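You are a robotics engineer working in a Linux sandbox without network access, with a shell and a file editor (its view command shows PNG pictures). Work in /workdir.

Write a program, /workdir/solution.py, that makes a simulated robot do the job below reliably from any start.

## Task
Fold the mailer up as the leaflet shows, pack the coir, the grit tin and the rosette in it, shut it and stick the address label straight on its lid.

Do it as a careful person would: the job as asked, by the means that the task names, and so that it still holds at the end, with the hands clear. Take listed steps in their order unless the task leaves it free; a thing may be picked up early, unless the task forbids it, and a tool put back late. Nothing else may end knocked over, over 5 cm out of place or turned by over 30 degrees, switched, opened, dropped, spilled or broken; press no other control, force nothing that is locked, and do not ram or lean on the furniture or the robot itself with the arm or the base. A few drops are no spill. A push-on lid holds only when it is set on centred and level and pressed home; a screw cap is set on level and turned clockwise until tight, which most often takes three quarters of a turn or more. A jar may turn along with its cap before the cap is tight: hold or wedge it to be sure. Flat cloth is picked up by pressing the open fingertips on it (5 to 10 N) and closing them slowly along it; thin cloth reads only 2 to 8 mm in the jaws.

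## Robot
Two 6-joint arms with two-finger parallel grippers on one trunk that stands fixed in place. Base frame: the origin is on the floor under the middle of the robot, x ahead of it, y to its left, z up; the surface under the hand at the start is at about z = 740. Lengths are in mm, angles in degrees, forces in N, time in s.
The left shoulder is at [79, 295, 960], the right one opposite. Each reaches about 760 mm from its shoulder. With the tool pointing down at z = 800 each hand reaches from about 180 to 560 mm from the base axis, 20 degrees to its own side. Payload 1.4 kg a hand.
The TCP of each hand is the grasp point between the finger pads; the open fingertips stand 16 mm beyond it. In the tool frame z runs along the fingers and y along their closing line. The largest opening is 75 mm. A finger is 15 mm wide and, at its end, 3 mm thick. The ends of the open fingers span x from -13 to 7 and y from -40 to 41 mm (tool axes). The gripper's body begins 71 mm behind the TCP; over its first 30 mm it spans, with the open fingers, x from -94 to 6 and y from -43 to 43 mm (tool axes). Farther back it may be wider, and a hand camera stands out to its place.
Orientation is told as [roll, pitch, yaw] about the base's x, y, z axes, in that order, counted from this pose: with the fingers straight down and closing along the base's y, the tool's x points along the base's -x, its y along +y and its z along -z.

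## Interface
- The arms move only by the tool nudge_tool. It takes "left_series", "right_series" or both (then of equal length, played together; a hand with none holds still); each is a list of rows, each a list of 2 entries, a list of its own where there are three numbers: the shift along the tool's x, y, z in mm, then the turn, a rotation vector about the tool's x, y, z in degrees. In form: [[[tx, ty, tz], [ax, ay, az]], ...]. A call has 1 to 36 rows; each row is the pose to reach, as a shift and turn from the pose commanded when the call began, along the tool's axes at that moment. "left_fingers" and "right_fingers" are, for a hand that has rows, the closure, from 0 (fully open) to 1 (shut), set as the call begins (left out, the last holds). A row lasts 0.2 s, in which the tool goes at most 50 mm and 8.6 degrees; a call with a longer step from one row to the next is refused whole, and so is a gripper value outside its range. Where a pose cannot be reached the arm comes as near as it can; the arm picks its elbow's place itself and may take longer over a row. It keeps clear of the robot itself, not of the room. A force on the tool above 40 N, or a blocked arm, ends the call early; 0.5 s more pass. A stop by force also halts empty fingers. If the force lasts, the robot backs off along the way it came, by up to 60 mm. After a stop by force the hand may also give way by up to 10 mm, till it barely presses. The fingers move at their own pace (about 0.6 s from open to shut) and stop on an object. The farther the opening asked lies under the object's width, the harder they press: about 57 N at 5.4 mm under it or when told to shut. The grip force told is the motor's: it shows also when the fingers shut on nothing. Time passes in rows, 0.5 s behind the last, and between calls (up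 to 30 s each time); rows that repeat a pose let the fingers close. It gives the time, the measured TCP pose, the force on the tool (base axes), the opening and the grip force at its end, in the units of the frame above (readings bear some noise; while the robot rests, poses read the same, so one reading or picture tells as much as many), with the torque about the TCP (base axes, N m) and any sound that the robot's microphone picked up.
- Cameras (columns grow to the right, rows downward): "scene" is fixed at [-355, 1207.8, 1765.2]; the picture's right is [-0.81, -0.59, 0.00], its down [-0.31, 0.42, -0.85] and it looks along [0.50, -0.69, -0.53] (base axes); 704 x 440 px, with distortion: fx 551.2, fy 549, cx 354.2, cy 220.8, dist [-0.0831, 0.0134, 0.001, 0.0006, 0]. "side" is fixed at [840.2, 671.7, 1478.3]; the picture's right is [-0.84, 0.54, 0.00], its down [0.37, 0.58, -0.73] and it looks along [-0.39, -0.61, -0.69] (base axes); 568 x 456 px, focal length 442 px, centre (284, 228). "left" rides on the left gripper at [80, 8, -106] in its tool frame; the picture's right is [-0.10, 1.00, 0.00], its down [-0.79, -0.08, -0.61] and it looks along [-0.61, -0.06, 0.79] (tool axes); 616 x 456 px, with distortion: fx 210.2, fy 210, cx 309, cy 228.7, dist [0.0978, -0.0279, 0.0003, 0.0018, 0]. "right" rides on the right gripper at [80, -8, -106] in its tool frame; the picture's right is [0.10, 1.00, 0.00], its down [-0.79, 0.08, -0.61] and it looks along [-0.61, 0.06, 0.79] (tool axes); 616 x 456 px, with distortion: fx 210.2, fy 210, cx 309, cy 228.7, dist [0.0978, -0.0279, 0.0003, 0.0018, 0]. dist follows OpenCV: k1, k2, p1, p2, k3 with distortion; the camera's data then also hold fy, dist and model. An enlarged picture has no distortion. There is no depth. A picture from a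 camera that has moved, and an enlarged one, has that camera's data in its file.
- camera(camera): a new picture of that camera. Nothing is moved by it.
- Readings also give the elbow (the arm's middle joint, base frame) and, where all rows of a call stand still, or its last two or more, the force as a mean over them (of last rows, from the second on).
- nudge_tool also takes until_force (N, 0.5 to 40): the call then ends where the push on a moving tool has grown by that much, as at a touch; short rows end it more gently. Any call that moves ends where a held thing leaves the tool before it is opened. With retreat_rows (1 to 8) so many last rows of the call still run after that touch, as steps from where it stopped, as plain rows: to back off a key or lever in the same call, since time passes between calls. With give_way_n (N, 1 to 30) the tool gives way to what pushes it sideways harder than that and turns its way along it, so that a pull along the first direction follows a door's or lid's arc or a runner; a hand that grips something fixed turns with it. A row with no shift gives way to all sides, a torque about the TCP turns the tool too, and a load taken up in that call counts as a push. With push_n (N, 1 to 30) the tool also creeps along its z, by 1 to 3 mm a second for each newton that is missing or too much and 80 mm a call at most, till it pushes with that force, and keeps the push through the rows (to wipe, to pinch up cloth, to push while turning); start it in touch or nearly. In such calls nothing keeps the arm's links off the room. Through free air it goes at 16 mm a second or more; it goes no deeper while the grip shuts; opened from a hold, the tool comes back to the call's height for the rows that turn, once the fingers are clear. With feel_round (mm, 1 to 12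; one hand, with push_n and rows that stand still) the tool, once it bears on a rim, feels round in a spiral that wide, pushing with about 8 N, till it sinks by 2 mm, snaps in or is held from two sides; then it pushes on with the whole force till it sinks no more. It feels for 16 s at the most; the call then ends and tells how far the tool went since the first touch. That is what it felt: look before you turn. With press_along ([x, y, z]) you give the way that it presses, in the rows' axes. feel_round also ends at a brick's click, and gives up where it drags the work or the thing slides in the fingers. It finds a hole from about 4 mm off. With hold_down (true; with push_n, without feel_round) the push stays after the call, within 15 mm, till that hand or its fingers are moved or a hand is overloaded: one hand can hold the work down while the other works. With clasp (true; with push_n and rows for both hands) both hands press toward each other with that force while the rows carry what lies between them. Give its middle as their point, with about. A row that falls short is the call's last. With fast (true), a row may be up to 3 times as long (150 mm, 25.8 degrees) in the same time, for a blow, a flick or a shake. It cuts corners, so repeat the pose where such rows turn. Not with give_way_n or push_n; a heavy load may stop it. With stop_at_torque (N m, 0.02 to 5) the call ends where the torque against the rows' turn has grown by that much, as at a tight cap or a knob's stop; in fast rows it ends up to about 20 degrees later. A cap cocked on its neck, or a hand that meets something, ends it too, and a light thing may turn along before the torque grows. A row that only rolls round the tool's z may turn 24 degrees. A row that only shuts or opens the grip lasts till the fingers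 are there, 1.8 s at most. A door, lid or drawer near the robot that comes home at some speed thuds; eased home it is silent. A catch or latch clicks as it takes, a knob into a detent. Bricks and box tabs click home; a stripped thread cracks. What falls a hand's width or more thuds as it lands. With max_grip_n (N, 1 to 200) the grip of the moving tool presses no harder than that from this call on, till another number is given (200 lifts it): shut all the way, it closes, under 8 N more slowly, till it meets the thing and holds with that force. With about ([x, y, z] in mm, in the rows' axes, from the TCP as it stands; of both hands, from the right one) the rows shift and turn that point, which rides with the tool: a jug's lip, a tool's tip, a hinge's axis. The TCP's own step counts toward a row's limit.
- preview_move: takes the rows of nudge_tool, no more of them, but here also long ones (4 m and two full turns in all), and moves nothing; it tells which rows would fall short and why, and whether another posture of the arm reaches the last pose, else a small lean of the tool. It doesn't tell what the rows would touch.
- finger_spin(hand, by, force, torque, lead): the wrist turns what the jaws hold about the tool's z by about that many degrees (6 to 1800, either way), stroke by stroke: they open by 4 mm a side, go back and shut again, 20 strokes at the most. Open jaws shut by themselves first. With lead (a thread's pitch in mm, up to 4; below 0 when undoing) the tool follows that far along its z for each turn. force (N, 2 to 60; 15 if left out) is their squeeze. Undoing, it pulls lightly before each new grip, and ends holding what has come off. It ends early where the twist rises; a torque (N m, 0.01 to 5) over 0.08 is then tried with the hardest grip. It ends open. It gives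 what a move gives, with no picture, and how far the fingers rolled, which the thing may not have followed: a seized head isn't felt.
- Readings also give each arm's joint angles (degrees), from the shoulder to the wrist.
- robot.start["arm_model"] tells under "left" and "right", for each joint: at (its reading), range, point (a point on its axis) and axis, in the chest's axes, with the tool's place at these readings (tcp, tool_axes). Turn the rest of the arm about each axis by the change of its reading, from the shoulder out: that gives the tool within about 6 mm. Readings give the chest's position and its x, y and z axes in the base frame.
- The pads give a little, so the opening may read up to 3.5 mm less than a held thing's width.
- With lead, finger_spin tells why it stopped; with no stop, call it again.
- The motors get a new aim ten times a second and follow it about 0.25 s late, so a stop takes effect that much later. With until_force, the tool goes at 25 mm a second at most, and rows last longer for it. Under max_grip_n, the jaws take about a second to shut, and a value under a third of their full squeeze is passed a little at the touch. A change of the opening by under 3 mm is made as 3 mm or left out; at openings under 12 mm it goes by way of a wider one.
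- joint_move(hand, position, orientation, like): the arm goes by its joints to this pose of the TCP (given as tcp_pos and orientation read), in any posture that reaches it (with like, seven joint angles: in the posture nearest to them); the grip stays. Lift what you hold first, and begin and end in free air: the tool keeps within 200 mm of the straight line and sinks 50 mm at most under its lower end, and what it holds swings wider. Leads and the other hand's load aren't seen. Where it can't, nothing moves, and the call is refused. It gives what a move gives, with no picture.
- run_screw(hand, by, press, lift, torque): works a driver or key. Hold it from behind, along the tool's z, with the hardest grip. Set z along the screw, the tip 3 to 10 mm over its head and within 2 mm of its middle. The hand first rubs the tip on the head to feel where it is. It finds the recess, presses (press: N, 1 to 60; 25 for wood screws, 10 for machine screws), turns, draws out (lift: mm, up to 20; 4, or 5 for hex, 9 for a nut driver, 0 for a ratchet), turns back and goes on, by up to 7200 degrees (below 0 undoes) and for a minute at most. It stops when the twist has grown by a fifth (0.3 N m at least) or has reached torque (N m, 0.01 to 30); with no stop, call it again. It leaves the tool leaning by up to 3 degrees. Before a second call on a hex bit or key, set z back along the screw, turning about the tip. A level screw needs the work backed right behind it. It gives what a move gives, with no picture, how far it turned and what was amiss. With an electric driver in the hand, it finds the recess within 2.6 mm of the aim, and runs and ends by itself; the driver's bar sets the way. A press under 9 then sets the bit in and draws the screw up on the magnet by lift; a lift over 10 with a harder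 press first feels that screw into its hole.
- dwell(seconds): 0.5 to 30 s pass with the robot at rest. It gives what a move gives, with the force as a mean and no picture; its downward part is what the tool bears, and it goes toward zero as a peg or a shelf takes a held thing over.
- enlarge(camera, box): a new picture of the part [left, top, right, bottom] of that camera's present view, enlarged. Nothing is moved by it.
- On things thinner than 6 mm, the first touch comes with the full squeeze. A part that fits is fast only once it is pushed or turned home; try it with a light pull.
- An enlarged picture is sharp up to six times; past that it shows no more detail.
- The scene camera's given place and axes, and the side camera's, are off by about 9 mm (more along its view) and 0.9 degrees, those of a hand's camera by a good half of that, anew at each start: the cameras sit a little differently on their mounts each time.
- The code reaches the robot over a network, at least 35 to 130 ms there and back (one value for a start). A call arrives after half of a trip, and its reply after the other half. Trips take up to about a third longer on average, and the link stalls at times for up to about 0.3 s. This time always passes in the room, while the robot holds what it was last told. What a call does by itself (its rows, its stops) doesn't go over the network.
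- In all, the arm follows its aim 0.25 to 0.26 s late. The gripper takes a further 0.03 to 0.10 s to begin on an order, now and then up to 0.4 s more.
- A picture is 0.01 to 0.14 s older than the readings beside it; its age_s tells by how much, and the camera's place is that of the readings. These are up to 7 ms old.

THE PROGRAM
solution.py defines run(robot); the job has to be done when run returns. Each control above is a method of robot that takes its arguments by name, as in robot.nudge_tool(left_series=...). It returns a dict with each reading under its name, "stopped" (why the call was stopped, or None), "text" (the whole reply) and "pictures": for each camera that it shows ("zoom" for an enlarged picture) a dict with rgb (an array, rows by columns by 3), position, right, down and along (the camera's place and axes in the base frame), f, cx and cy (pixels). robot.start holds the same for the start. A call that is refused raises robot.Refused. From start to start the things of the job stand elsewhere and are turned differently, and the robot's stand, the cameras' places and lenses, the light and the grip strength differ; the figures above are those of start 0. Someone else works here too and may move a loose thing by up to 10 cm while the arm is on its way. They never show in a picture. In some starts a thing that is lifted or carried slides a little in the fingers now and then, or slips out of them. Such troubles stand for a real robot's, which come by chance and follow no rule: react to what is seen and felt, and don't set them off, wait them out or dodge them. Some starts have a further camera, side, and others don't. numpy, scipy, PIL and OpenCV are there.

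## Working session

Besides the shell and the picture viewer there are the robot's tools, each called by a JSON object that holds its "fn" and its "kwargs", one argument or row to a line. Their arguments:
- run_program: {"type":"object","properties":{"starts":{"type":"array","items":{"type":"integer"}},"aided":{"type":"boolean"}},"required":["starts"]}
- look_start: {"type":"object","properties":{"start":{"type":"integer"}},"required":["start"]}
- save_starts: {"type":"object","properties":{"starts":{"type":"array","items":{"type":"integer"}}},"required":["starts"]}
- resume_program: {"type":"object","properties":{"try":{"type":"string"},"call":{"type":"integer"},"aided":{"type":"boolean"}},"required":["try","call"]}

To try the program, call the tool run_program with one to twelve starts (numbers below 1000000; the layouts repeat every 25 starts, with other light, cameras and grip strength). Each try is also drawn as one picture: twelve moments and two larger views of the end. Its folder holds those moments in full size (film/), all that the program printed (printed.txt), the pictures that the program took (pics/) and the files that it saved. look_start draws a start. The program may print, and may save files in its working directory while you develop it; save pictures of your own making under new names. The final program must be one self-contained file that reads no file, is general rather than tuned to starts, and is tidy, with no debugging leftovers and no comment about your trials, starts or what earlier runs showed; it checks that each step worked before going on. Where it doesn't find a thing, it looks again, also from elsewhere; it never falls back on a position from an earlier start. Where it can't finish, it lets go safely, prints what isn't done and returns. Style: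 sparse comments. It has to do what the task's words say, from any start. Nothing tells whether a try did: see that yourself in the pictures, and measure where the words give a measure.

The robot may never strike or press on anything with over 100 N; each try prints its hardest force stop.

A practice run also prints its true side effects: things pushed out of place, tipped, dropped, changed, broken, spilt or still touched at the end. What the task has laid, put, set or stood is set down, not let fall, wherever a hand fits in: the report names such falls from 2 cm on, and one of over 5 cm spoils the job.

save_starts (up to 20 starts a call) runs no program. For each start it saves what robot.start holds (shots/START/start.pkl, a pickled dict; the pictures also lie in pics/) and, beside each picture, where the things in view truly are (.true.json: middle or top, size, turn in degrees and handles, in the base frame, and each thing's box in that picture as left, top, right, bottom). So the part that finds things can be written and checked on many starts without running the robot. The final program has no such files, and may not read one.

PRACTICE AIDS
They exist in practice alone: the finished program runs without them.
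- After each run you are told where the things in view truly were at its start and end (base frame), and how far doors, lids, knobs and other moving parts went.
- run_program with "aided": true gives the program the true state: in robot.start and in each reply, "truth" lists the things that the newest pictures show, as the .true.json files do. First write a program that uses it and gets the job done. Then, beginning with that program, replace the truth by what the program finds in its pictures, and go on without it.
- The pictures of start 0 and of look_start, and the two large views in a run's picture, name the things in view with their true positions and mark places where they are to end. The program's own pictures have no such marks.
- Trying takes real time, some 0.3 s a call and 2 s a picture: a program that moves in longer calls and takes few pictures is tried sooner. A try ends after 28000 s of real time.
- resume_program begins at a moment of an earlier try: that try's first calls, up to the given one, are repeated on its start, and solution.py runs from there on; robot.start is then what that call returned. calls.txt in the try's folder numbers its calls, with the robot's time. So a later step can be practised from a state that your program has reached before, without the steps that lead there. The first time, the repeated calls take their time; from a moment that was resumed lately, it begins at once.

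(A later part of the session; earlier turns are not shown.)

View /workdir/v/a.png

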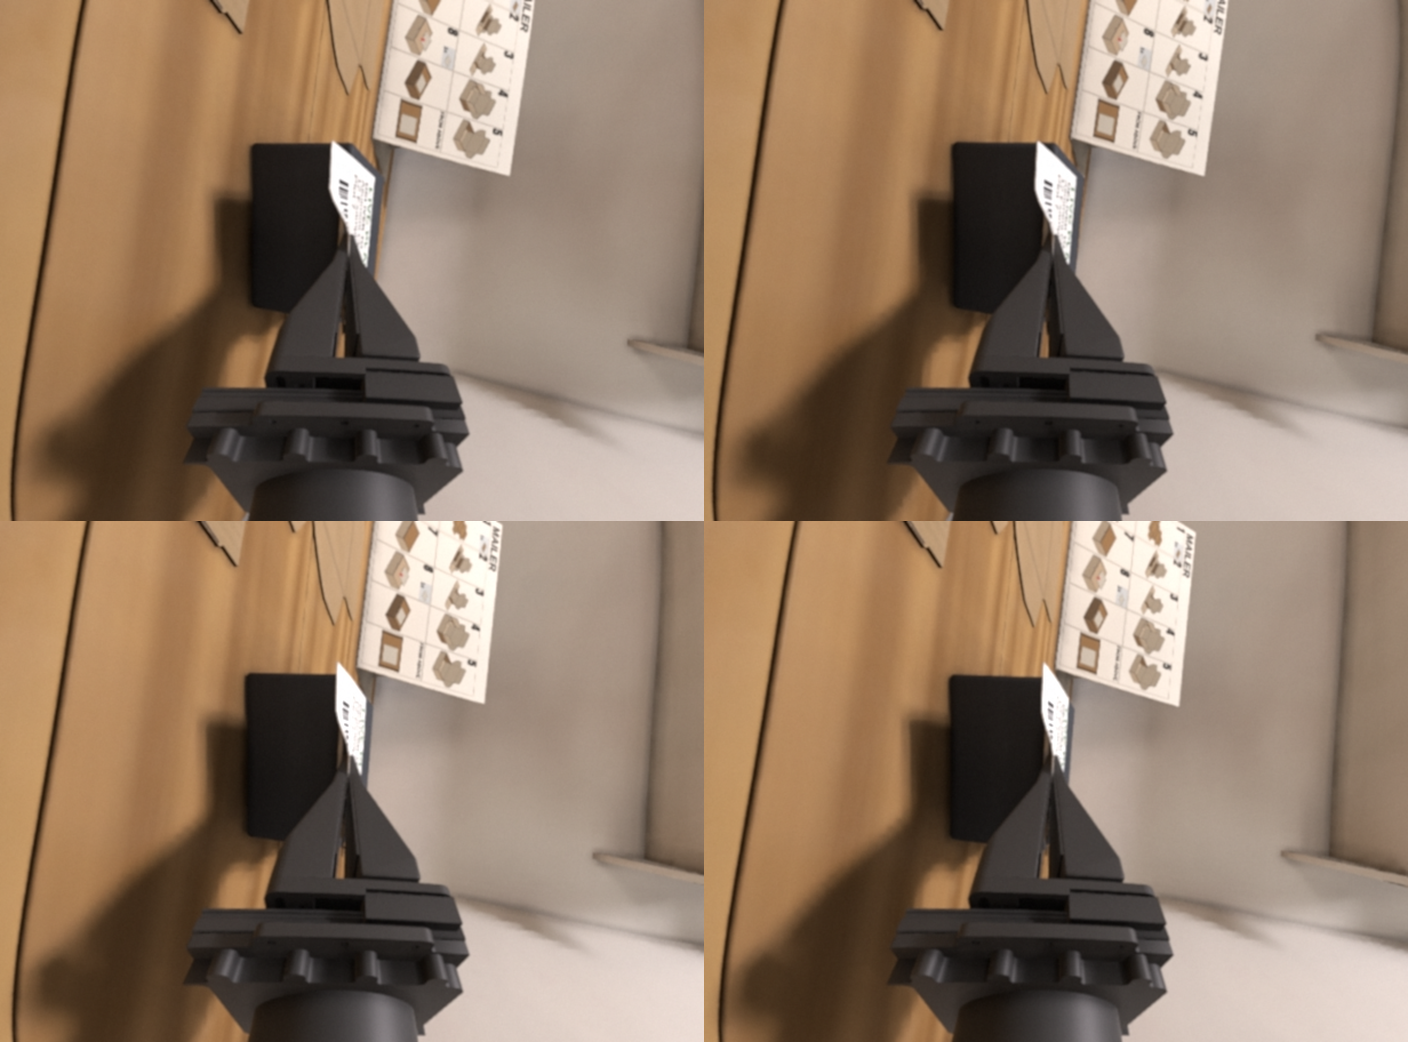

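```bash
cd /workdir && ls && wc -l kin.py see.py bot.py eye.py job.py dev.py && cat job.py
```

```text
__pycache__
bot.py
cat.py
chk.py
ck
core.py
crop.py
dev.py
dry.py
eye.py
hits.py
job.py
job_bak.py
job_old.py
keep
kin.py
lg
lib0.py
lint.py
model.py
pics
plotlay.py
runs
see.py
shots
solution.py
solution_play.py
start0
steps.py
t1.py
t10.py
t11.py
t12.py
t13.py
t2.py
t3.py
t4.py
t5.py
t6.py
t7.py
t8.py
t9.py
v
vis.py
   55 kin.py
  228 see.py
  176 bot.py
   98 eye.py
  377 job.py
  123 dev.py
 1057 total
from eye import *
def clearance(B,M,rooms):
    "How far the things around stay from the rooms, each given as a from, to, b from, to, floor."
    P=(B.things-M.o)@M.R; free=25
    for a0,a1,b0,b1,floor in rooms:
        d=abs(P[P[:,2]>floor,:2]-((a0+a1)/2,(b0+b1)/2))-((a1-a0)/2,(b1-b0)/2)
        free=min(free,(norm(np.maximum(d,0),1)+np.minimum(d.max(1),0)).min(initial=free))
    return free
def spot(B,x,rooms,poses=lambda M:[],turn=16):
    "The place near x where the rooms are free and the poses in reach."
    now=B.place; low=[r for r in rooms if not r[4]]
    def crowding(M):
        free=clearance(B,M,rooms); passing=min(clearance(B,Frame(*(now.o+(M.o-now.o)*k)[:2],now.yaw+(M.yaw-now.yaw)*k),low) for k in (.3,.65))
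        return -free+3*max(8-free,0)+3*max(3-passing,0)+.1*abs(M.o[1])+abs(M.yaw)+.5*abs(M.o[0]-x)
    places=[Frame(x+dx,y,yaw) for dx in (-30,-15,0,15) for y in range(-130,141,10) for yaw in range(-turn,turn+1,4)]; best=np.inf,None
    for cost,M in sorted(zip(map(crowding,places),places),key=lambda c:c[0]):
        if cost>=best[0]: break
        cost+=4*max(0,5-min((margin(h,pose) for h,pose in poses(M)),default=5))
        if cost<best[0]: best=cost,M
    best[1].cost=best[0]
    return best[1]
def room(h,a0,a1,b,floor): return a0,a1,*sorted((0,SG[h]*b)),floor
def flap(h): return room(h,-66,66,249,0)
def drag(B,T,a,b,z=0):
    "Two fingertips press on the card and slide it to T."
    def P(F,h,up,pitch=None):
        A=rv((0,-(pitches[h] if pitch is None else pitch),0))@DOWN
        return F.o+F.axes(h)@(a,b,z+up)-A@TIP,A
    pitches={h:max((0,10,20,30),key=lambda v:min(8,margin(h,P(B.place,h,90,v),P(T,h,70,v)))) for h in SG}
    for _ in range(3):
        B.travel({h:P(B.place,h,90) for h in SG},{L:0,R:0}); M=look(B,L)
        if norm(P(M,L,90)[0]-B.cmd[L][0])<25: break
    B.go({h:P(M,h,14) for h in SG},rest=1)
    for h in SG: B.feel(h)
    goal={h:B.pose(h)[0]+P(T,h,0)[0]-P(M,h,0)[0] for h in SG}
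    for _ in range(3):
        d={h:(goal[h]-B.pose(h)[0])*(1,1,0) for h in SG}; far=max(map(norm,d.values())); n=int(far/12)+1
        if far<5: break
        B.shift({h:[d[h]*min(1,i/n) for i in range(1,n+2)] for h in SG},push_n=6,along=-UP)
    for h in SG: B.level(h)
    B.shift({h:[UP*z for z in (4,15,40,70)] for h in SG}); B.expect(T)
    B.travel({h:lookout(T,h) for h in SG}); look(B,L,15)
def off(M,T): return norm(M.o-T.o)+3*abs(M.yaw-T.yaw)
def pry_pose(M,h,z,roll=0):
    return turned(M(h,(206,162,z),lean(-15.6,5.7),pad=(0,37.5,0)),M.o+M.axes(h)@(206,95,0),M.R[:,0]*SG[h]*roll)
def pry(B,h):
    "One fingertip pins the lid, the other bears on the wing's edge, and the hand rolls the wing up."
    P=lambda M,z: pry_pose(M,h,z)
    M=approach(B,h,lambda M:P(M,80),75); B.go({h:P(M,22)},rest=1); B.settle(h); B.go({h:P(M,10)}); B.feel(h)
    inward=-M.axes(h)[:,1]; axis=np.cross(UP,inward); half=vec(0,37.5*np.sign(B.cmd[h][1][:,1]@inward),0); p=B.pose(h)[0]
    B.shift({h:[inward*min(24,5*i) for i in range(1,8)]},push_n=3,along=-UP)
    B.shift({h:[-inward*(18-(B.pose(h)[0]-p)@inward)]*2},push_n=3,along=-UP)
    press=dict(push_n=21,along=-UP); B.shift({h:[0*UP]*5},**press)
    for _ in range(12):
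        if vec(*B.last[h+'_moment'])@axis<-.0075*B.force(h)[2]: break
        B.turn(h,axis,1.2,TIP-half,**press)
    B.jaws(h,0,6,max_grip_n=9,**press)
    held=B.width(h)>62
    if held: B.turn(h,axis,36,TIP+half,**press)
    B.jaws(h,75,max_grip_n=200); B.sync(h); B.shift({h:[(UP-inward*.4)*z for z in (4,8,12,25,40)]}); B.sync(h)
    return held
def wing_pose(M,h,wall,lid,wing,skew=0,r=69,out=0,z=0):
    "The hand on its wing. wall and lid are counted from the table, and skew turns the hand in the wing's plane."
    run=vec(cd(lid),0,sd(lid)); across=vec(0,cd(wing),0)+vec(-sd(lid),0,cd(lid))*sd(wing)
    return M(h,vec(64+69*cd(wall),93+out,1.5+69*sd(wall)+z)+r*run+56*across,across*cd(skew)+run*sd(skew),-run,vec(-3,0,-2))
def pinch_wing(B,h):
    B.expect(**{h+'_wing':12}); M=approach(B,h,lambda M:wing_pose(M,h,0,0,35,out=45,z=75),46,**{h+'_wing':8})
    P=lambda out,z=0: wing_pose(M,h,0,0,35,out=out,z=z)
    B.go({h:[P(32,30),P(32,8)]},{h:46},rest=1); B.settle(h); B.feel(h,4); inward=-M.axes(h)[:,1]
    B.shift({h:[5*UP]*2+[5*UP+inward*min(32,8*i) for i in range(1,6)]}); B.jaws(h,0,4); B.cmd[h]=P(0)[0]+B.cmd[h][0]-B.pose(h)[0],B.cmd[h][1]
    return B.width(h)>1
def wing_spot(B,h):
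    poses=lambda M:[(h,pose) for pose in (pry_pose(M,h,12,44),wing_pose(M,h,0,0,35,out=32),wing_pose(M,h,45,45,26,3),wing_pose(M,h,70,70,20,10),wing_pose(M,h,46,46,18,16))]
    return spot(B,310,[flap(L),flap(R),room(h,140,270,275,50)],poses)
def crease_spot(B,h):
    o=OTHER[h]; grips=[(46,46,18,16),(144,144,-10,32),(88,68,14,32)]
    return spot(B,405,[flap(L),flap(R)],lambda M:[(h,wing_pose(M,h,*v)) for v in grips]+[(o,crease_pose(M,o,22,50,56))])
def crease_pose(M,h,a,b,z,ahead=7): return M(h,(a,b,z),lean(ahead,5),0)
def take_wing(B):
    "Gets a wing between one hand's fingers."
    B.first=h=min(SG,key=lambda h:wing_spot(B,h).cost+crease_spot(B,h).cost)
    T=wing_spot(B,h)
    for _ in range(6):
        for _ in range(3):
            if off(B.place,T)>13: drag(B,T,10,135)
        if not pry(B,h): continue
        if pinch_wing(B,h): return
        B.jaws(h,46); B.go({h:lifted(drawn(B.cmd[h],40),60)}); review(B,h,**{h+'_wing':8})
    raise Failed('the blank could not be lifted')
def raise_back(B):
    "Swings the back wall up by the wing while the other hand pins the base."
    h=B.first; o=OTHER[h]; M=B.place
    G=lambda angle,wing,skew=0,**k: wing_pose(M,h,angle,angle,wing,skew,**k)
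    H=lambda z: M(o,(-35,35,z),lean(-20,10),0)
    B.travel({o:H(90)},{o:0}); B.go({o:H(14)},rest=1); B.hold(o,22)
    B.go({h:[G(*v) for v in [(12,33),(25,30),(45,26,3),(70,20,10),(90,15,22),(70,16,20),(46,18,16)]]},step=12,rest=1); B.unhold(o,30*UP)
    M=crease_spot(B,h); B.go({h:G(46,18,16),o:H(40)},step=15); B.go({o:H(14)},rest=1); B.hold(o,22)
    B.go({h:[G(70,16,22),G(90,10,30),G(104,0,32),G(106,0,32,z=-10)]},step=12,rest=1); B.unhold(o,M.axes(o)@(-12,10,25))
    B.go({o:[M(o,(-55,120,60),lean(-20,10),0),M(o,(-45,210,130),lean(-14,8),0)]})
    B.go({h:[G(125,-5,32,z=-10),G(144,-10,32,z=-10)],o:M(o,(40,220,130),lean(-3,5),0)},step=16,rest=1)
    B.expect(M,back=140,lid=0,**{h+'_wing':-10})
    need(B.width(h)>1,'the wing slipped out')
def crease_back(B):
    "Presses the back wall nearly flat, so that it springs back to upright."
    h=B.first; o=OTHER[h]; M=look(B,o,12,free=False,back=10,lid=10,**{h+'_wing':8})
    G=lambda wall,lid,wing=-10,force=0,z=0: lead(h,wing_pose(M,h,wall,lid,wing,32,66,z=z),force*M.R@(sd(lid),0,-cd(lid)))
    P=lambda *v: crease_pose(M,o,*v)
    B.go({o:[P(22,50,110,0),P(22,50,56)]},rest=1)
    for wall,force in ((142,3),(156,7),(167,6),(173,6),(178,5)):
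        B.go({h:G(min(wall,160),138,z=-4),o:lead(o,P(64+57*cd(wall),50,2+60*sd(wall)),M.R@(-force,0,-2*force),TIP)},step=5,rest=1)
    B.go({h:[G(158,120,-3,3),G(158,102,4,4)]},step=8,rest=1)
    B.go({h:[G(155,130,-6),G(140,132,-8,0,-5)],o:[B.cmd[o],P(20,50,60)]},step=12); B.go({o:[P(40,70,110,0),P(90,230,130,0)]})
    B.go({h:[G(120,100,2,0,-4),G(100,76,12)]},step=12,rest=1); B.expect(M,back=100,lid=-22,left_back_ear=-40,right_back_ear=-40,**{h+'_wing':12})
    review(B,o,75,shift=12,tilt=4,back=8,lid=8,**{h+'_wing':8})
def wall_pose(M,h,angle,wall=None,depth=34,width=0):
    "The hand at an angle to the base, with the front wall's edge on the lower finger."
    wall=angle if wall is None else wall; up=vec(-cd(angle),0,sd(angle))
    return M(h,vec(-64-69.5*cd(wall),52,1.5+69.5*sd(wall))-depth*up+width/2*vec(sd(angle),0,cd(angle)),up*cd(24)+(0,sd(24),0),0)
def raise_front(B):
    "The box is lifted by the wing, so that the other hand can take the front wall and stand it up."
    h=B.first; o=OTHER[h]; M=B.place; lift=lambda pose,k=1: lifted(turned(pose,M.o+M.axes(h)@(0,-246,0),M.R[:,0]*SG[h]*10*k),25*k)
    B.go({h:[lift(wing_pose(M,h,88,68,18,32,66),k) for k in (.5,1)]},step=12,rest=1); B.box=Mailer(*lift((M.o,M.R)),B.box.A); B.expect(back=90,**{h+'_wing':15})
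    look(B,o,12,4,back=8,lid=6,**{h+'_wing':5}); F=B.place; F.o,F.R=B.box.o,B.box.R
    depth=min(34,((F.o+F.axes(o)@(-133.5,52,0))[2]-TABLE-14)/sd(60))
    B.travel({o:wall_pose(F,o,60,0,-45,56)},{o:75}); B.settle(o); B.go({o:wall_pose(F,o,60,0,depth,58)},step=12,rest=1)
    for wall,width in ((10,45),(28,24),(60,0)): B.insist({o:wall_pose(F,o,60,wall,34,width)},{o:width},rest=2)
    need(B.width(o)>1,'the front wall was missed')
    M=B.place; B.jaws(h,36); B.go({h:drawn(B.cmd[h],42)},step=15)
    B.go({o:wall_pose(M,o,97)},step=10,turn=4,rest=1)
    B.expect(M,front=87,**{h+'_wing':10}); review(B,h,0,shift=12,back=6,lid=6,**{h+'_wing':8})
def tow(B,h,T):
    "Slides the box, held by a wall, to T."
    B.go({h:carried(B.cmd[h],B.place,T)},step=15,turn=4,rest=2); B.expect(T)
# For each angle of an ear: how far out and how high it is pushed, and the hand's heading and leans.
BACK_EAR=vec((-46,50,26,265,4,46),(0,46,26,240,10,44),(30,42,29,220,2,45),(60,38,34,198,-24,40),(90,36,36,197,-34,22),(170,44,36,198,-37,20))
FRONT_EAR=vec((0,42,36,208,-6,8),(90,42,36,208,-2,15),(170,44,36,208,0,21))
def ear_pose(M,h,end,wall,angle,gap=4,force=0,beyond=0,up=0):
    "end is -1 for a front ear and 1 for a back ear."
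    angles,*table=(BACK_EAR if end>0 else FRONT_EAR).T; r,z,cam,ahead,out=(np.interp(angle,angles,v) for v in table); r+=beyond
    n=vec(-end*cd(angle),-sd(angle),0); p=vec(end*(64+z*cd(wall)/sd(wall)-r*sd(angle)),100+r*cd(angle),z+up)-n*gap
    return lead(h,M(h,p,lean(ahead,out),cam,vec(4,0,16)),M.axes(h)@n*force)
def ear_reach(h): return lambda M:[(h,ear_pose(M,h,end,88,angle,gap)) for end,angle,gap in ((1,-46,28),(1,90,4),(1,176,4),(-1,0,24),(-1,176,4))]
def fold_ear(B,h,end):
    "Bends an ear far enough in to stay in."
    wall='back' if end>0 else 'front'; ear=h+' '+wall+' ear'; start=-46 if end>0 and B.box.A[ear]<20 else 0; M=B.place
    P=lambda *v,**k: ear_pose(M,h,end,B.box.A[wall],*v,**k)
    behind=[M(h,(45,205,112),lean(-14,32),245),P(start,28,beyond=45,up=25),P(start,28,beyond=42),P(start,28,beyond=4)] if end>0 else [P(0,24,beyond=10,up=75),P(0,24,beyond=8)]
    B.travel({h:behind[0]},{h:0}); B.go({h:behind[1:]},rest=1)
    B.go({h:[P(a,4,2) for a in (start,start/2,0,30,60,90,120,140,160)]+[P(176,4,5)]},step=8,rest=2)
    B.go({h:[P(140),P(110),P(100,up=25),P(100,up=70)]},step=15,rest=1)
    B.expect(**{ear:85}); look(B,h,12,front=2,back=3,lid=3,**{h+'_front_ear':35 if end<0 else 2,h+'_back_ear':45 if end>0 else 5})
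def fold_ears(B,h):
    for end,ear in ((1,' back ear'),(-1,' front ear')):
        for _ in range(3):
            if B.box.A[h+ear]<62: fold_ear(B,h,end)
        need(B.box.A[h+ear]>=62,'the '+h+ear+' does not stay in')
    B.travel({h:B.place(h,(-40,140,150),lean(-15,15),-130)})
def stand_walls(B,h):
    "Sets the front wall upright with the hand that holds it, and pushes the back wall upright by the wing."
    o=OTHER[h]
    for _ in range(4):
        M=review(B,h,front=5,back=5,lid=4,**{h+'_front_ear':5,h+'_back_ear':5}); A=B.box.A; more=88.5-A['front']
        if abs(more)<2 and A['back']>86: break
        if abs(more)>=2: B.go({o:turned(B.cmd[o],M.o-64*M.R[:,0],M.R[:,1]*more)},rest=2); B.expect(front=88)
        if A['back']<=86:
            lid=A['back']+A['lid']; P=lambda a,b: M(h,(64+a+66*cd(lid),b,70+66*sd(lid)),slant(40,0),(0,0,-1))
            B.travel({h:P(40,200)}); B.go({h:[P(45,125),P(-45,125),P(10,125),P(10,200)]},step=12); B.expect(back=89)
def side_pose(M,h,b,z,out=0,w=0,force=(0,0),finger=-1,ahead=-29,a=-12):
    "finger is -1 for the inner finger and 1 for the outer one."
    up=unit(vec(np.tan(np.radians(ahead)),sd(out),cd(out)))
    return lead(h,M(h,(a,b,z),up,pad=vec(0,finger*cd(out),-finger*sd(out))*(w/2+1e-3)),M.axes(h)@vec(0,*force),TIP)
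def hold_ears(B,h):
    "Pinches both ears where they meet, which keeps the front and back walls up."
    S=lambda M,b,z,a=2: side_pose(M,h,b,z,ahead=-34,a=a)
    M=approach(B,h,lambda M:S(M,130,110,-12),46,**{h+'_front_ear':5,h+'_back_ear':5})
    B.go({h:[S(M,106,90,-8),S(M,106,40),S(M,106,13)]},rest=1); B.settle(h)
    B.go({h:S(M,100,13)},{h:20},rest=1); B.settle(h); B.jaws(h,0)
    need(B.width(h)>1,'the ears were missed'); B.expect(**{h+'_front_ear':90,h+'_back_ear':90})
def let_go(B,h,width=36):
    B.jaws(h,width); B.sync(h); B.leave(h,[drawn(B.cmd[h],15),lifted(drawn(B.cmd[h],15),95)])
def raise_side(B,h,tilt=15):
    "The other hand tips the box, so that a finger gets under the side flap and stands it up."
    o=OTHER[h]; flat=B.cmd[o]; M=approach(B,h,lambda M:side_pose(M,h,235,165,30),0); S=lambda *a,**k: side_pose(M,h,*a,**k)
    def tipped(angle): return turned(flat,flat[0]+flat[1]@TIP,M.R@(SG[h]*angle,0,0))
    def P(angle,outer,out,r=60,gap=3,force=3):
        a=angle+outer; hinge=vec(-100+203*cd(angle),203*sd(angle))
        return S(*hinge+r*vec(cd(a),sd(a))+gap*vec(sd(a),-cd(a)),out,force=force*vec(-sd(a),cd(a)))
    B.go({h:S(255,175,35),o:tipped(tilt)},turn=3,rest=1)
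    B.go({h:[S(270,130,50),S(262,80,58)]},rest=1); B.go({h:P(tilt,0,62,60,10,0)},step=12,rest=1)
    for v in [(tilt,20,56),(tilt*.6,40,52),(0,62,48),(0,88,45)]:
        B.go({h:P(*v),o:tipped(v[0])},step=8,turn=3,rest=1)
def roll(B,h):
    "Rolls the inner wall over the ears and squeezes it down."
    M=B.place; S=lambda *a,**k: side_pose(M,h,*a,**k)
    B.go({h:S(110,105,42,0,(-3,0))},step=8,rest=1); B.go({h:S(104,110,42,75,(-3,0))},{h:75},step=8,rest=1)
    B.go({h:[S(72,102,45,75,(-3,-2)),S(54,72,45,75,(0,-4))]},step=8,rest=1)
    for w,out,z in [(60,34,22),(52,18,15),(46,0,9),(32,0,9),(20,0,10),(0,0,10)]:
        B.insist({h:S(106,z,out,max(w,10),(0,0),1)},{h:w},rest=2)
    B.jaws(h,36); B.go({h:[S(100,60),S(100,100)]}); B.expect(**{h+'_outer':90,h+'_top':85,h+'_inner':95})
def seat(B,h):
    "Strokes the double wall down till its tabs are in their slots."
    M=look(B,h,5); S=lambda z,**k: side_pose(M,h,100,z,**k); stroke=dict(ahead=-25,a=-5)
    B.go({h:S(48,**stroke)},{h:26},rest=1); B.settle(h); B.jaws(h,0,6,max_grip_n=12)
    B.go({h:S(33,**stroke)},step=3,rest=1); B.jaws(h,26,max_grip_n=200); B.sync(h)
    B.go({h:S(92)}); B.go({h:S(84,a=5)},{h:0},rest=2); B.settle(h); B.hold(h,22); B.unhold(h,25*UP)
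    B.expect(**{h+'_outer':90,h+'_top':91,h+'_inner':88})
def hold_side(B,h):
    M=look(B,h,5); S=lambda z: side_pose(M,h,100,z,ahead=-30,a=0)
    B.go({h:S(95)},{h:36},rest=1); B.go({h:S(30)},rest=1); B.settle(h); B.jaws(h,0)
    need(B.width(h)>5,'the side wall was missed')
def side_rooms(h): return [room(h,-150,110,275,50),room(h,-110,70,330,76)]
def side_reach(h): return lambda M:[(h,side_pose(M,h,*v)) for v in ((235,165,30),(262,80,58),(160,60,62),(54,72,45,75),(100,92))]
def first_ears(B):
    h=B.first; o=OTHER[h]
    tow(B,o,spot(B,385,[flap(L),flap(R),side_rooms(h)[0]],ear_reach(h))); B.hold(o,18); B.expect(front=87); review(B,h)
    fold_ears(B,h); stand_walls(B,h); hold_ears(B,h); B.unhold(o,0*UP); let_go(B,o,30)
def second_ears(B):
    h=B.first; o=OTHER[h]; review(B,o,0,front=3)
    tow(B,h,spot(B,385,[flap(L),flap(R),*side_rooms(o)],lambda M:ear_reach(o)(M)+side_reach(o)(M))); review(B,o); fold_ears(B,o)
def lock_side(B,h):
    raise_side(B,h); roll(B,h); seat(B,h)
def first_side(B):
    o=OTHER[B.first]; lock_side(B,o); hold_side(B,o); let_go(B,B.first,40)
    B.expect(**{B.first+'_front_ear':84,B.first+'_back_ear':80})
def second_side(B):
    h=B.first; o=OTHER[h]; review(B,h,0,**{h+'_front_ear':8,h+'_back_ear':8})
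    tow(B,o,spot(B,385,[flap(h),room(o,-120,70,170,0),*side_rooms(h)],side_reach(h))); lock_side(B,h)
    tow(B,o,Frame(375,10,0)); let_go(B,o,40); B.travel({h:lookout(B.place,h)}); review(B,o)
# For each of the goods: its widths, where along the box it lands and where it is slid to, and the hand's lean.
GOODS={'coir':((44,64),-49,-49,20),'grit tin':((51,),21,10,14),'rosette':((43,),65,59,8)}
def grasp(place,side,tilt):
    "A hand that closes across side and leans toward it, with its fingertips at place."
    T=axes(-UP*cd(tilt)-side*sd(tilt),side)
    return place-T@vec(3,0,16),T
def best_grasp(name,F):
    "The heading, lean and width with which a thing is best taken."
    widths,_,_,least=GOODS[name]; turns=[(F.yaw+90*k,widths[k%2]) for k in range(4)] if name=='coir' else [(turn,widths[0]) for turn in range(0,360,15)]
    def worth(g):
        reach=margin(L,*(grasp(F.o+UP*z,g[0],g[1]) for z in (10,80)))
        return min(reach,8)+reach/50+g[0][1]/4-(g[1]-least)/3-(g[2]-widths[0])/2
    return max(((rv(UP*turn)[:,0],least+more,width) for turn,width in turns for more in (0,6,12)),key=worth)
def fetch(B,name):
    "Takes one of the goods off the board; gives the lean of the hand."
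    side,tilt,width=best_grasp(name,B.seen[name]); opening=min(75,width+24)
    F=close_in(B,L,name,lambda F:grasp(F.o+UP*80,*best_grasp(name,F)[:2]),opening)
    side,tilt,width=min((best_grasp(name,F),(side,tilt,width)),key=lambda g:(name!='coir')*-g[0]@B.cmd[L][1][:,0]); G=lambda z: grasp(F.o+UP*z,side,tilt)
    B.go({L:G(45)},{L:min(75,width+24)},rest=1); B.settle(L); B.go({L:G(16)},step=12,rest=1); B.settle(L,tries=1); B.feel(L,4); foot=B.tip(L)[2]-TABLE
    need(foot<20,'a finger landed on the '+name)
    B.go({L:G(foot+4)},rest=1); B.jaws(L,0,6,max_grip_n=12); need(abs(B.width(L)-width)<8,'the '+name+' was missed')
    need(B.go({L:[G(foot+20),G(75)]},step=15),'the '+name+' slipped')
    return tilt
def put(B,name,tilt):
    _,land,b,_=GOODS[name]; P=lambda M,b,z: grasp(M.o+M.R@(-2,b,z),M.R[:,1],tilt)
    B.travel({L:P(B.place,190,100)},step=25); M=approach(B,L,lambda M:P(M,land,105)); B.settle(L)
    need(B.go({L:[P(M,land,30),P(M,land,10),P(M,b,8)]},step=12,rest=1),'the '+name+' did not go in')
    B.jaws(L,B.width(L)+8,max_grip_n=200); B.go({L:[P(M,b+10*sd(tilt),25),P(M,b+30*sd(tilt),115)]},step=20)
def unpacked(B):
    "The goods that are not seen in the box."
    M=approach(B,L,lambda M:M(L,(-15,20,135),lean(-15,5)),0); cam=B.shot(L).view(B.err)
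    for name in GOODS: B.judge_thing(name,spy(cam,name,3,M,90),cam)  #D
    return [name for name in GOODS if spy(cam,name,3,M,90) is None]
def pack(B):
    left=list(GOODS); scout(B,L,*left)  #D
    for name in left: put(B,name,fetch(B,name))
    need(not unpacked(B),'not packed')
def lid_angle(B): return B.box.A['back']+B.box.A['lid']-90
def on_lid(lid,u,v=0):
    "A point u along the lid from its hinge and v off its inner face; lid is counted from upright."
    return vec(64-u*sd(lid)-v*cd(lid),0,70+u*cd(lid)-v*sd(lid))
def hold_front(B,h,b,out):
    P=lambda M,z,a=-63: M(h,(a,b,z),lean(0,out),0)
    M=approach(B,h,lambda M:P(M,120,-80),30); B.go({h:[P(M,85),P(M,45)]},rest=1); B.settle(h); B.jaws(h,0)
    need(B.width(h)>1,'the front wall was missed')
def leave_front(B,h):
    B.jaws(h,30); B.sync(h); B.shift({h:[B.place.axes(h)@(-z/8,z/3,z) for z in (10,30,50,80,110)]}); B.travel({h:lookout(B.place,h)})
def turn_wing(B,h):
    "Pinches a wing and turns it forward."
    M=B.place; lid=lid_angle(B); wing=max(B.box.A[h+' wing'],-lid/2); P=lambda lid,wing: wing_pose(M,h,90,90+lid,wing,38,72)
    B.travel({h:drawn(P(lid,wing),60)},{h:44}); B.go({h:P(lid,wing)},rest=1); B.jaws(h,0)
    if B.width(h)>1: B.go({h:[P(lid+(8-lid)*k,wing+(104-wing)*k) for k in (.25,.5,.75,1)]+[P(4,80),P(0,56)]},step=12,rest=1)
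    B.jaws(h,30); B.leave(h,drawn(B.cmd[h],55))
    B.expect(lid=lid/2+90-B.box.A['back'],**{h+'_wing':45}); review(B,h,0,shift=12,lid=8,**{h+'_wing':22})
def squeeze_wing(B,h):
    "The front finger pushes a wing inward, and the jaws press it onto the lid."
    M=B.place; lid=lid_angle(B); run=on_lid(lid,1)-on_lid(lid,0)
    def P(b,ahead,width,force=0):
        pose=M(h,on_lid(lid,64,ahead-width/2)+(0,b,0),run*sd(24)+(0,cd(24),0),-run)
        return lead(h,pose,M.axes(h)@(0,-force,0),TIP)
    B.travel({h:drawn(P(150,36,60),45)},{h:60}); B.go({h:P(150,36,60)},rest=1); B.settle(h); B.go({h:[P(75,34,60,2),P(54,26,60,2)]},step=10,rest=1)
    for b,ahead,width in ((49,22,42),(48,19,29),(48,15,19)): B.insist({h:P(b,ahead,width,1)},{h:width},rest=2)
    B.insist({h:P(56,28,46)},{h:46}); B.leave(h,[P(105,32,46),drawn(P(130,32,46),50)])
    B.expect(**{h+'_wing':85}); review(B,h,0,shift=12,lid=8,**{h+'_wing':22})
def fold_wing(B,h):
    review(B,h,0,lid=8,**{h+'_wing':8})
    for _ in range(5):
        if B.box.A[h+' wing']<40: turn_wing(B,h)
        elif B.box.A[h+' wing']<78: squeeze_wing(B,h)
    need(B.box.A[h+' wing']>70,'the '+h+' wing does not stay in')
def fold_flaps(B):
    B.travel({L:lookout(B.place,L)}); hold_front(B,R,66,23); fold_wing(B,L); leave_front(B,R); hold_front(B,L,52,42); fold_wing(B,R)
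def tuck(B):  #D
    for _ in range(3):
        if B.box.A['tuck']<35: fold_tuck(B,R)
    leave_front(B,L); need(B.box.A['tuck']>30,'the tuck flap does not stay in')
def way(angle): return vec(-sd(angle),0,cd(angle))
def tuck_pose(M,h,lid,angle):
    "The hand on the tuck flap, whose angle is counted from upright."
    out=np.interp(angle,[20,70],[38,28])
    return M(h,on_lid(lid,125)+30*way(angle)+(0,35,0),way(max(angle,3))*cd(out)+(0,sd(out),0),0)
def fold_tuck(B,h):
    M=review(B,h,56,lid=8,tuck=8); lid=lid_angle(B); now=lid+B.box.A['tuck']; P=lambda *v: tuck_pose(M,h,*v)
    B.travel({h:drawn(P(lid,now),70)}); B.go({h:P(lid,now)},rest=1); B.jaws(h,0)
    if B.width(h)>1: B.go({h:[P(-5,max(now,25)),P(-8,50),P(-12,76),P(-30,80),P(-10,62),P(-5,48)]},step=12,turn=5,rest=1)
    B.jaws(h,30); B.leave(h,drawn(B.cmd[h],70),rest=1); B.expect(lid=-10,tuck=50); review(B,h,shift=12,lid=8,tuck=22)
def shut_pose(M,h,lid,tuck,width,tilt,force=0,gap=2):
    "The near fingertip on the tuck flap."
    pose=M(h,on_lid(lid,125)+45*way(lid+tuck)-gap*way(lid+tuck+90)+(0,10,0),lean(-tilt,8),0,pad=way(tilt+90)*width/2)
    return lead(h,pose,M.R@way(lid+tuck+90)*force,TIP)
def shut(B,h):
    "One hand tips the lid forward and bends the tuck flap in; the other presses the lid home."
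    o=OTHER[h]; M=B.place; lid=lid_angle(B); tuck=B.box.A['tuck']; P=lambda *v: shut_pose(M,h,*v); start=P(lid,tuck,75,28,0,18)
    B.travel({h:drawn(start,35)},{h:75}); B.go({h:start},rest=1); B.settle(h)
    B.go({h:[P(lid+4,tuck,75,26),P(20,tuck+8,75,20,1),P(22,80,75,17,2)]},step=8,rest=1)
    for v in [(22,92,62,14,3),(22,106,53,12,3),(22,120,46,10,2),(23,133,38,9,1),(24,148,28,8)]: B.insist({h:P(*v)},{h:v[2]},step=8,rest=1)
    for lid in (36,48,58,66,72): B.insist({h:P(lid,148,28,lid-20)},step=8,rest=1)
    Q=lambda lid,gap: M(o,on_lid(lid,55,-gap)+(0,45,0),lean(-3,25),0)
    B.travel({o:Q(72,70)},{o:0}); B.go({o:Q(72,0)},step=10,rest=1); B.insist({h:drawn(B.cmd[h],50)},step=8,rest=1)
    B.go({o:[Q(lid,-3) for lid in (80,86,92)]},step=5,rest=1); B.hold(o,15)
    B.go({h:lifted(carried(B.cmd[h],M,M.moved(-20,SG[h]*60)),20)}); B.travel({h:lookout(M,h)}); B.unhold(o,70*UP)
    B.expect(lid=90,tuck=90,left_wing=90,right_wing=90); review(B,o,shift=15,lid=6)
def shut_box(B): shut(B,L)
def label_pose(F,grip,tilt,z,back=0,a=0):
    "The right hand on the label's free end, which is bent up by tilt; z is the height of the bend."
    slew,side=grip; end=way(90-tilt); up=end*cd(slew)+(0,sd(slew),0)
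    return F(R,vec(a-15.3,0,z)+end*15+up*back,up,np.cross(way(-tilt),up)*side)
PEEL=[(25,73,24),(12,75),(9,85,12)]
def label_grips(F):
    "How far the hand slews round the label's end and which way up it is, the best first."
    worth=lambda grip: min(10,margin(R,*[label_pose(F,grip,*v) for v in PEEL]))-abs(grip[0])/6
    return sorted([(slew,side) for slew in range(-55,56,5) for side in (1,-1)],key=worth,reverse=True)
def stick_pose(M,grip,z,back=0): return label_pose(M,grip,36,70+z,back,61.3-np.sqrt(61.3**2-min(z,36)**2))
def press_pose(M,a,b,z): return M(L,(a,b,70+z),lean(5,20),0)
def turn_box(B):
    "Turns the shut box so that the hand with the label can reach its lid."
    grip=label_grips(B.seen['label'])[0]
    poses=lambda M:[(R,stick_pose(M,grip,*v)) for v in ((65,),(2,),(2,40))]+[(L,press_pose(M,32,-33,10))]
    T=spot(B,410,[(-80,80,-120,120,0)],poses,48)
    print(grip,T.o,T.yaw,T.cost)  #D
    for _ in range(3):
        if off(B.place,T)>25: drag(B,T,0,75,70)
def peel(B):
    "Pinches the end of the label that stands over the feeder, and lifts it off nearly flat."
    park(B,L,R); F=close_in(B,R,'label',lambda F:F(R,(-45,0,165),lean(-10,0)),30); grips=label_grips(F)
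    grip=next((g for g in grips[:14] if all(B.reaches(R,label_pose(F,g,*v)) for v in PEEL)),grips[0]); P=lambda *v: label_pose(F,grip,*v); B.grip=grip
    B.travel({R:P(35,110,30)},{R:30}); B.travel({R:P(*PEEL[0])}); B.settle(R); B.go({R:[P(22,74),P(*PEEL[1])]},step=10,rest=1); B.settle(R)
    B.jaws(R,14); B.jaws(R,0,4)
    for v in [(11,77,5),(10,80,10),(9,85,14),(9,95,16),(12,110,16)]:
        B.go({R:P(*v)},step=10,rest=2); need(B.force(R)[2]>-13,'the label does not come off')
    B.travel({R:P(35,150,0,-8)})
def stick(B):
    "Lays the label's far end on the lid, pins it and draws the fingers off the near end."
    grip=B.grip; low=max(2,.9*(abs(grip[0])-25)); M=review(B,L,0)
    B.travel({R:stick_pose(M,grip,65)}); B.settle(R); B.pic(L,'a1')
    B.travel({L:M(L,(40,110,170),lean(0,15),-90)}); B.pic(L,'a2'); B.pic(R,'a3')
    B.go({R:[stick_pose(M,grip,z) for z in np.linspace(36,low,4)]},step=4,rest=2); B.pic(L,'a4')
    B.travel({L:press_pose(M,32,10,40)}); B.go({L:press_pose(M,32,5,8)},rest=1); B.hold(L,12)
    B.jaws(R,12); B.go({R:stick_pose(M,grip,low,40)},step=5,rest=1); B.unhold(L,25*UP); B.go({R:stick_pose(M,grip,65,50)}); B.travel({R:lookout(M,R)})
    B.pic(R,'a5')
def press(B):
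    M=B.place
    for a,b in [(0,0),(-30,0),(-30,33),(0,33),(30,33),(30,0),(30,-33),(0,-33),(-30,-33)]:
        B.go({L:[lifted(B.cmd[L],max(0,TABLE+85-B.tip(L)[2])),press_pose(M,a,b,15),press_pose(M,a,b,3)]},step=15); B.shift({L:[0*UP]*5},push_n=12,along=-UP); B.sync(L)
    B.go({L:press_pose(M,0,0,60)}); review(B,L); B.pic(L,'a6'); B.pic(R,'a7')
def prepare(B):
    B.box=survey(B); B.set_gauge(B.box)  #D
    scout(B,L,*GOODS); scout(B,R,'label'); B.things=obstacles(B)
STAGES=[prepare,take_wing,raise_back,crease_back,raise_front,first_ears,second_ears,first_side,second_side,pack,fold_flaps,tuck,shut_box,turn_box,peel,stick,press]
```

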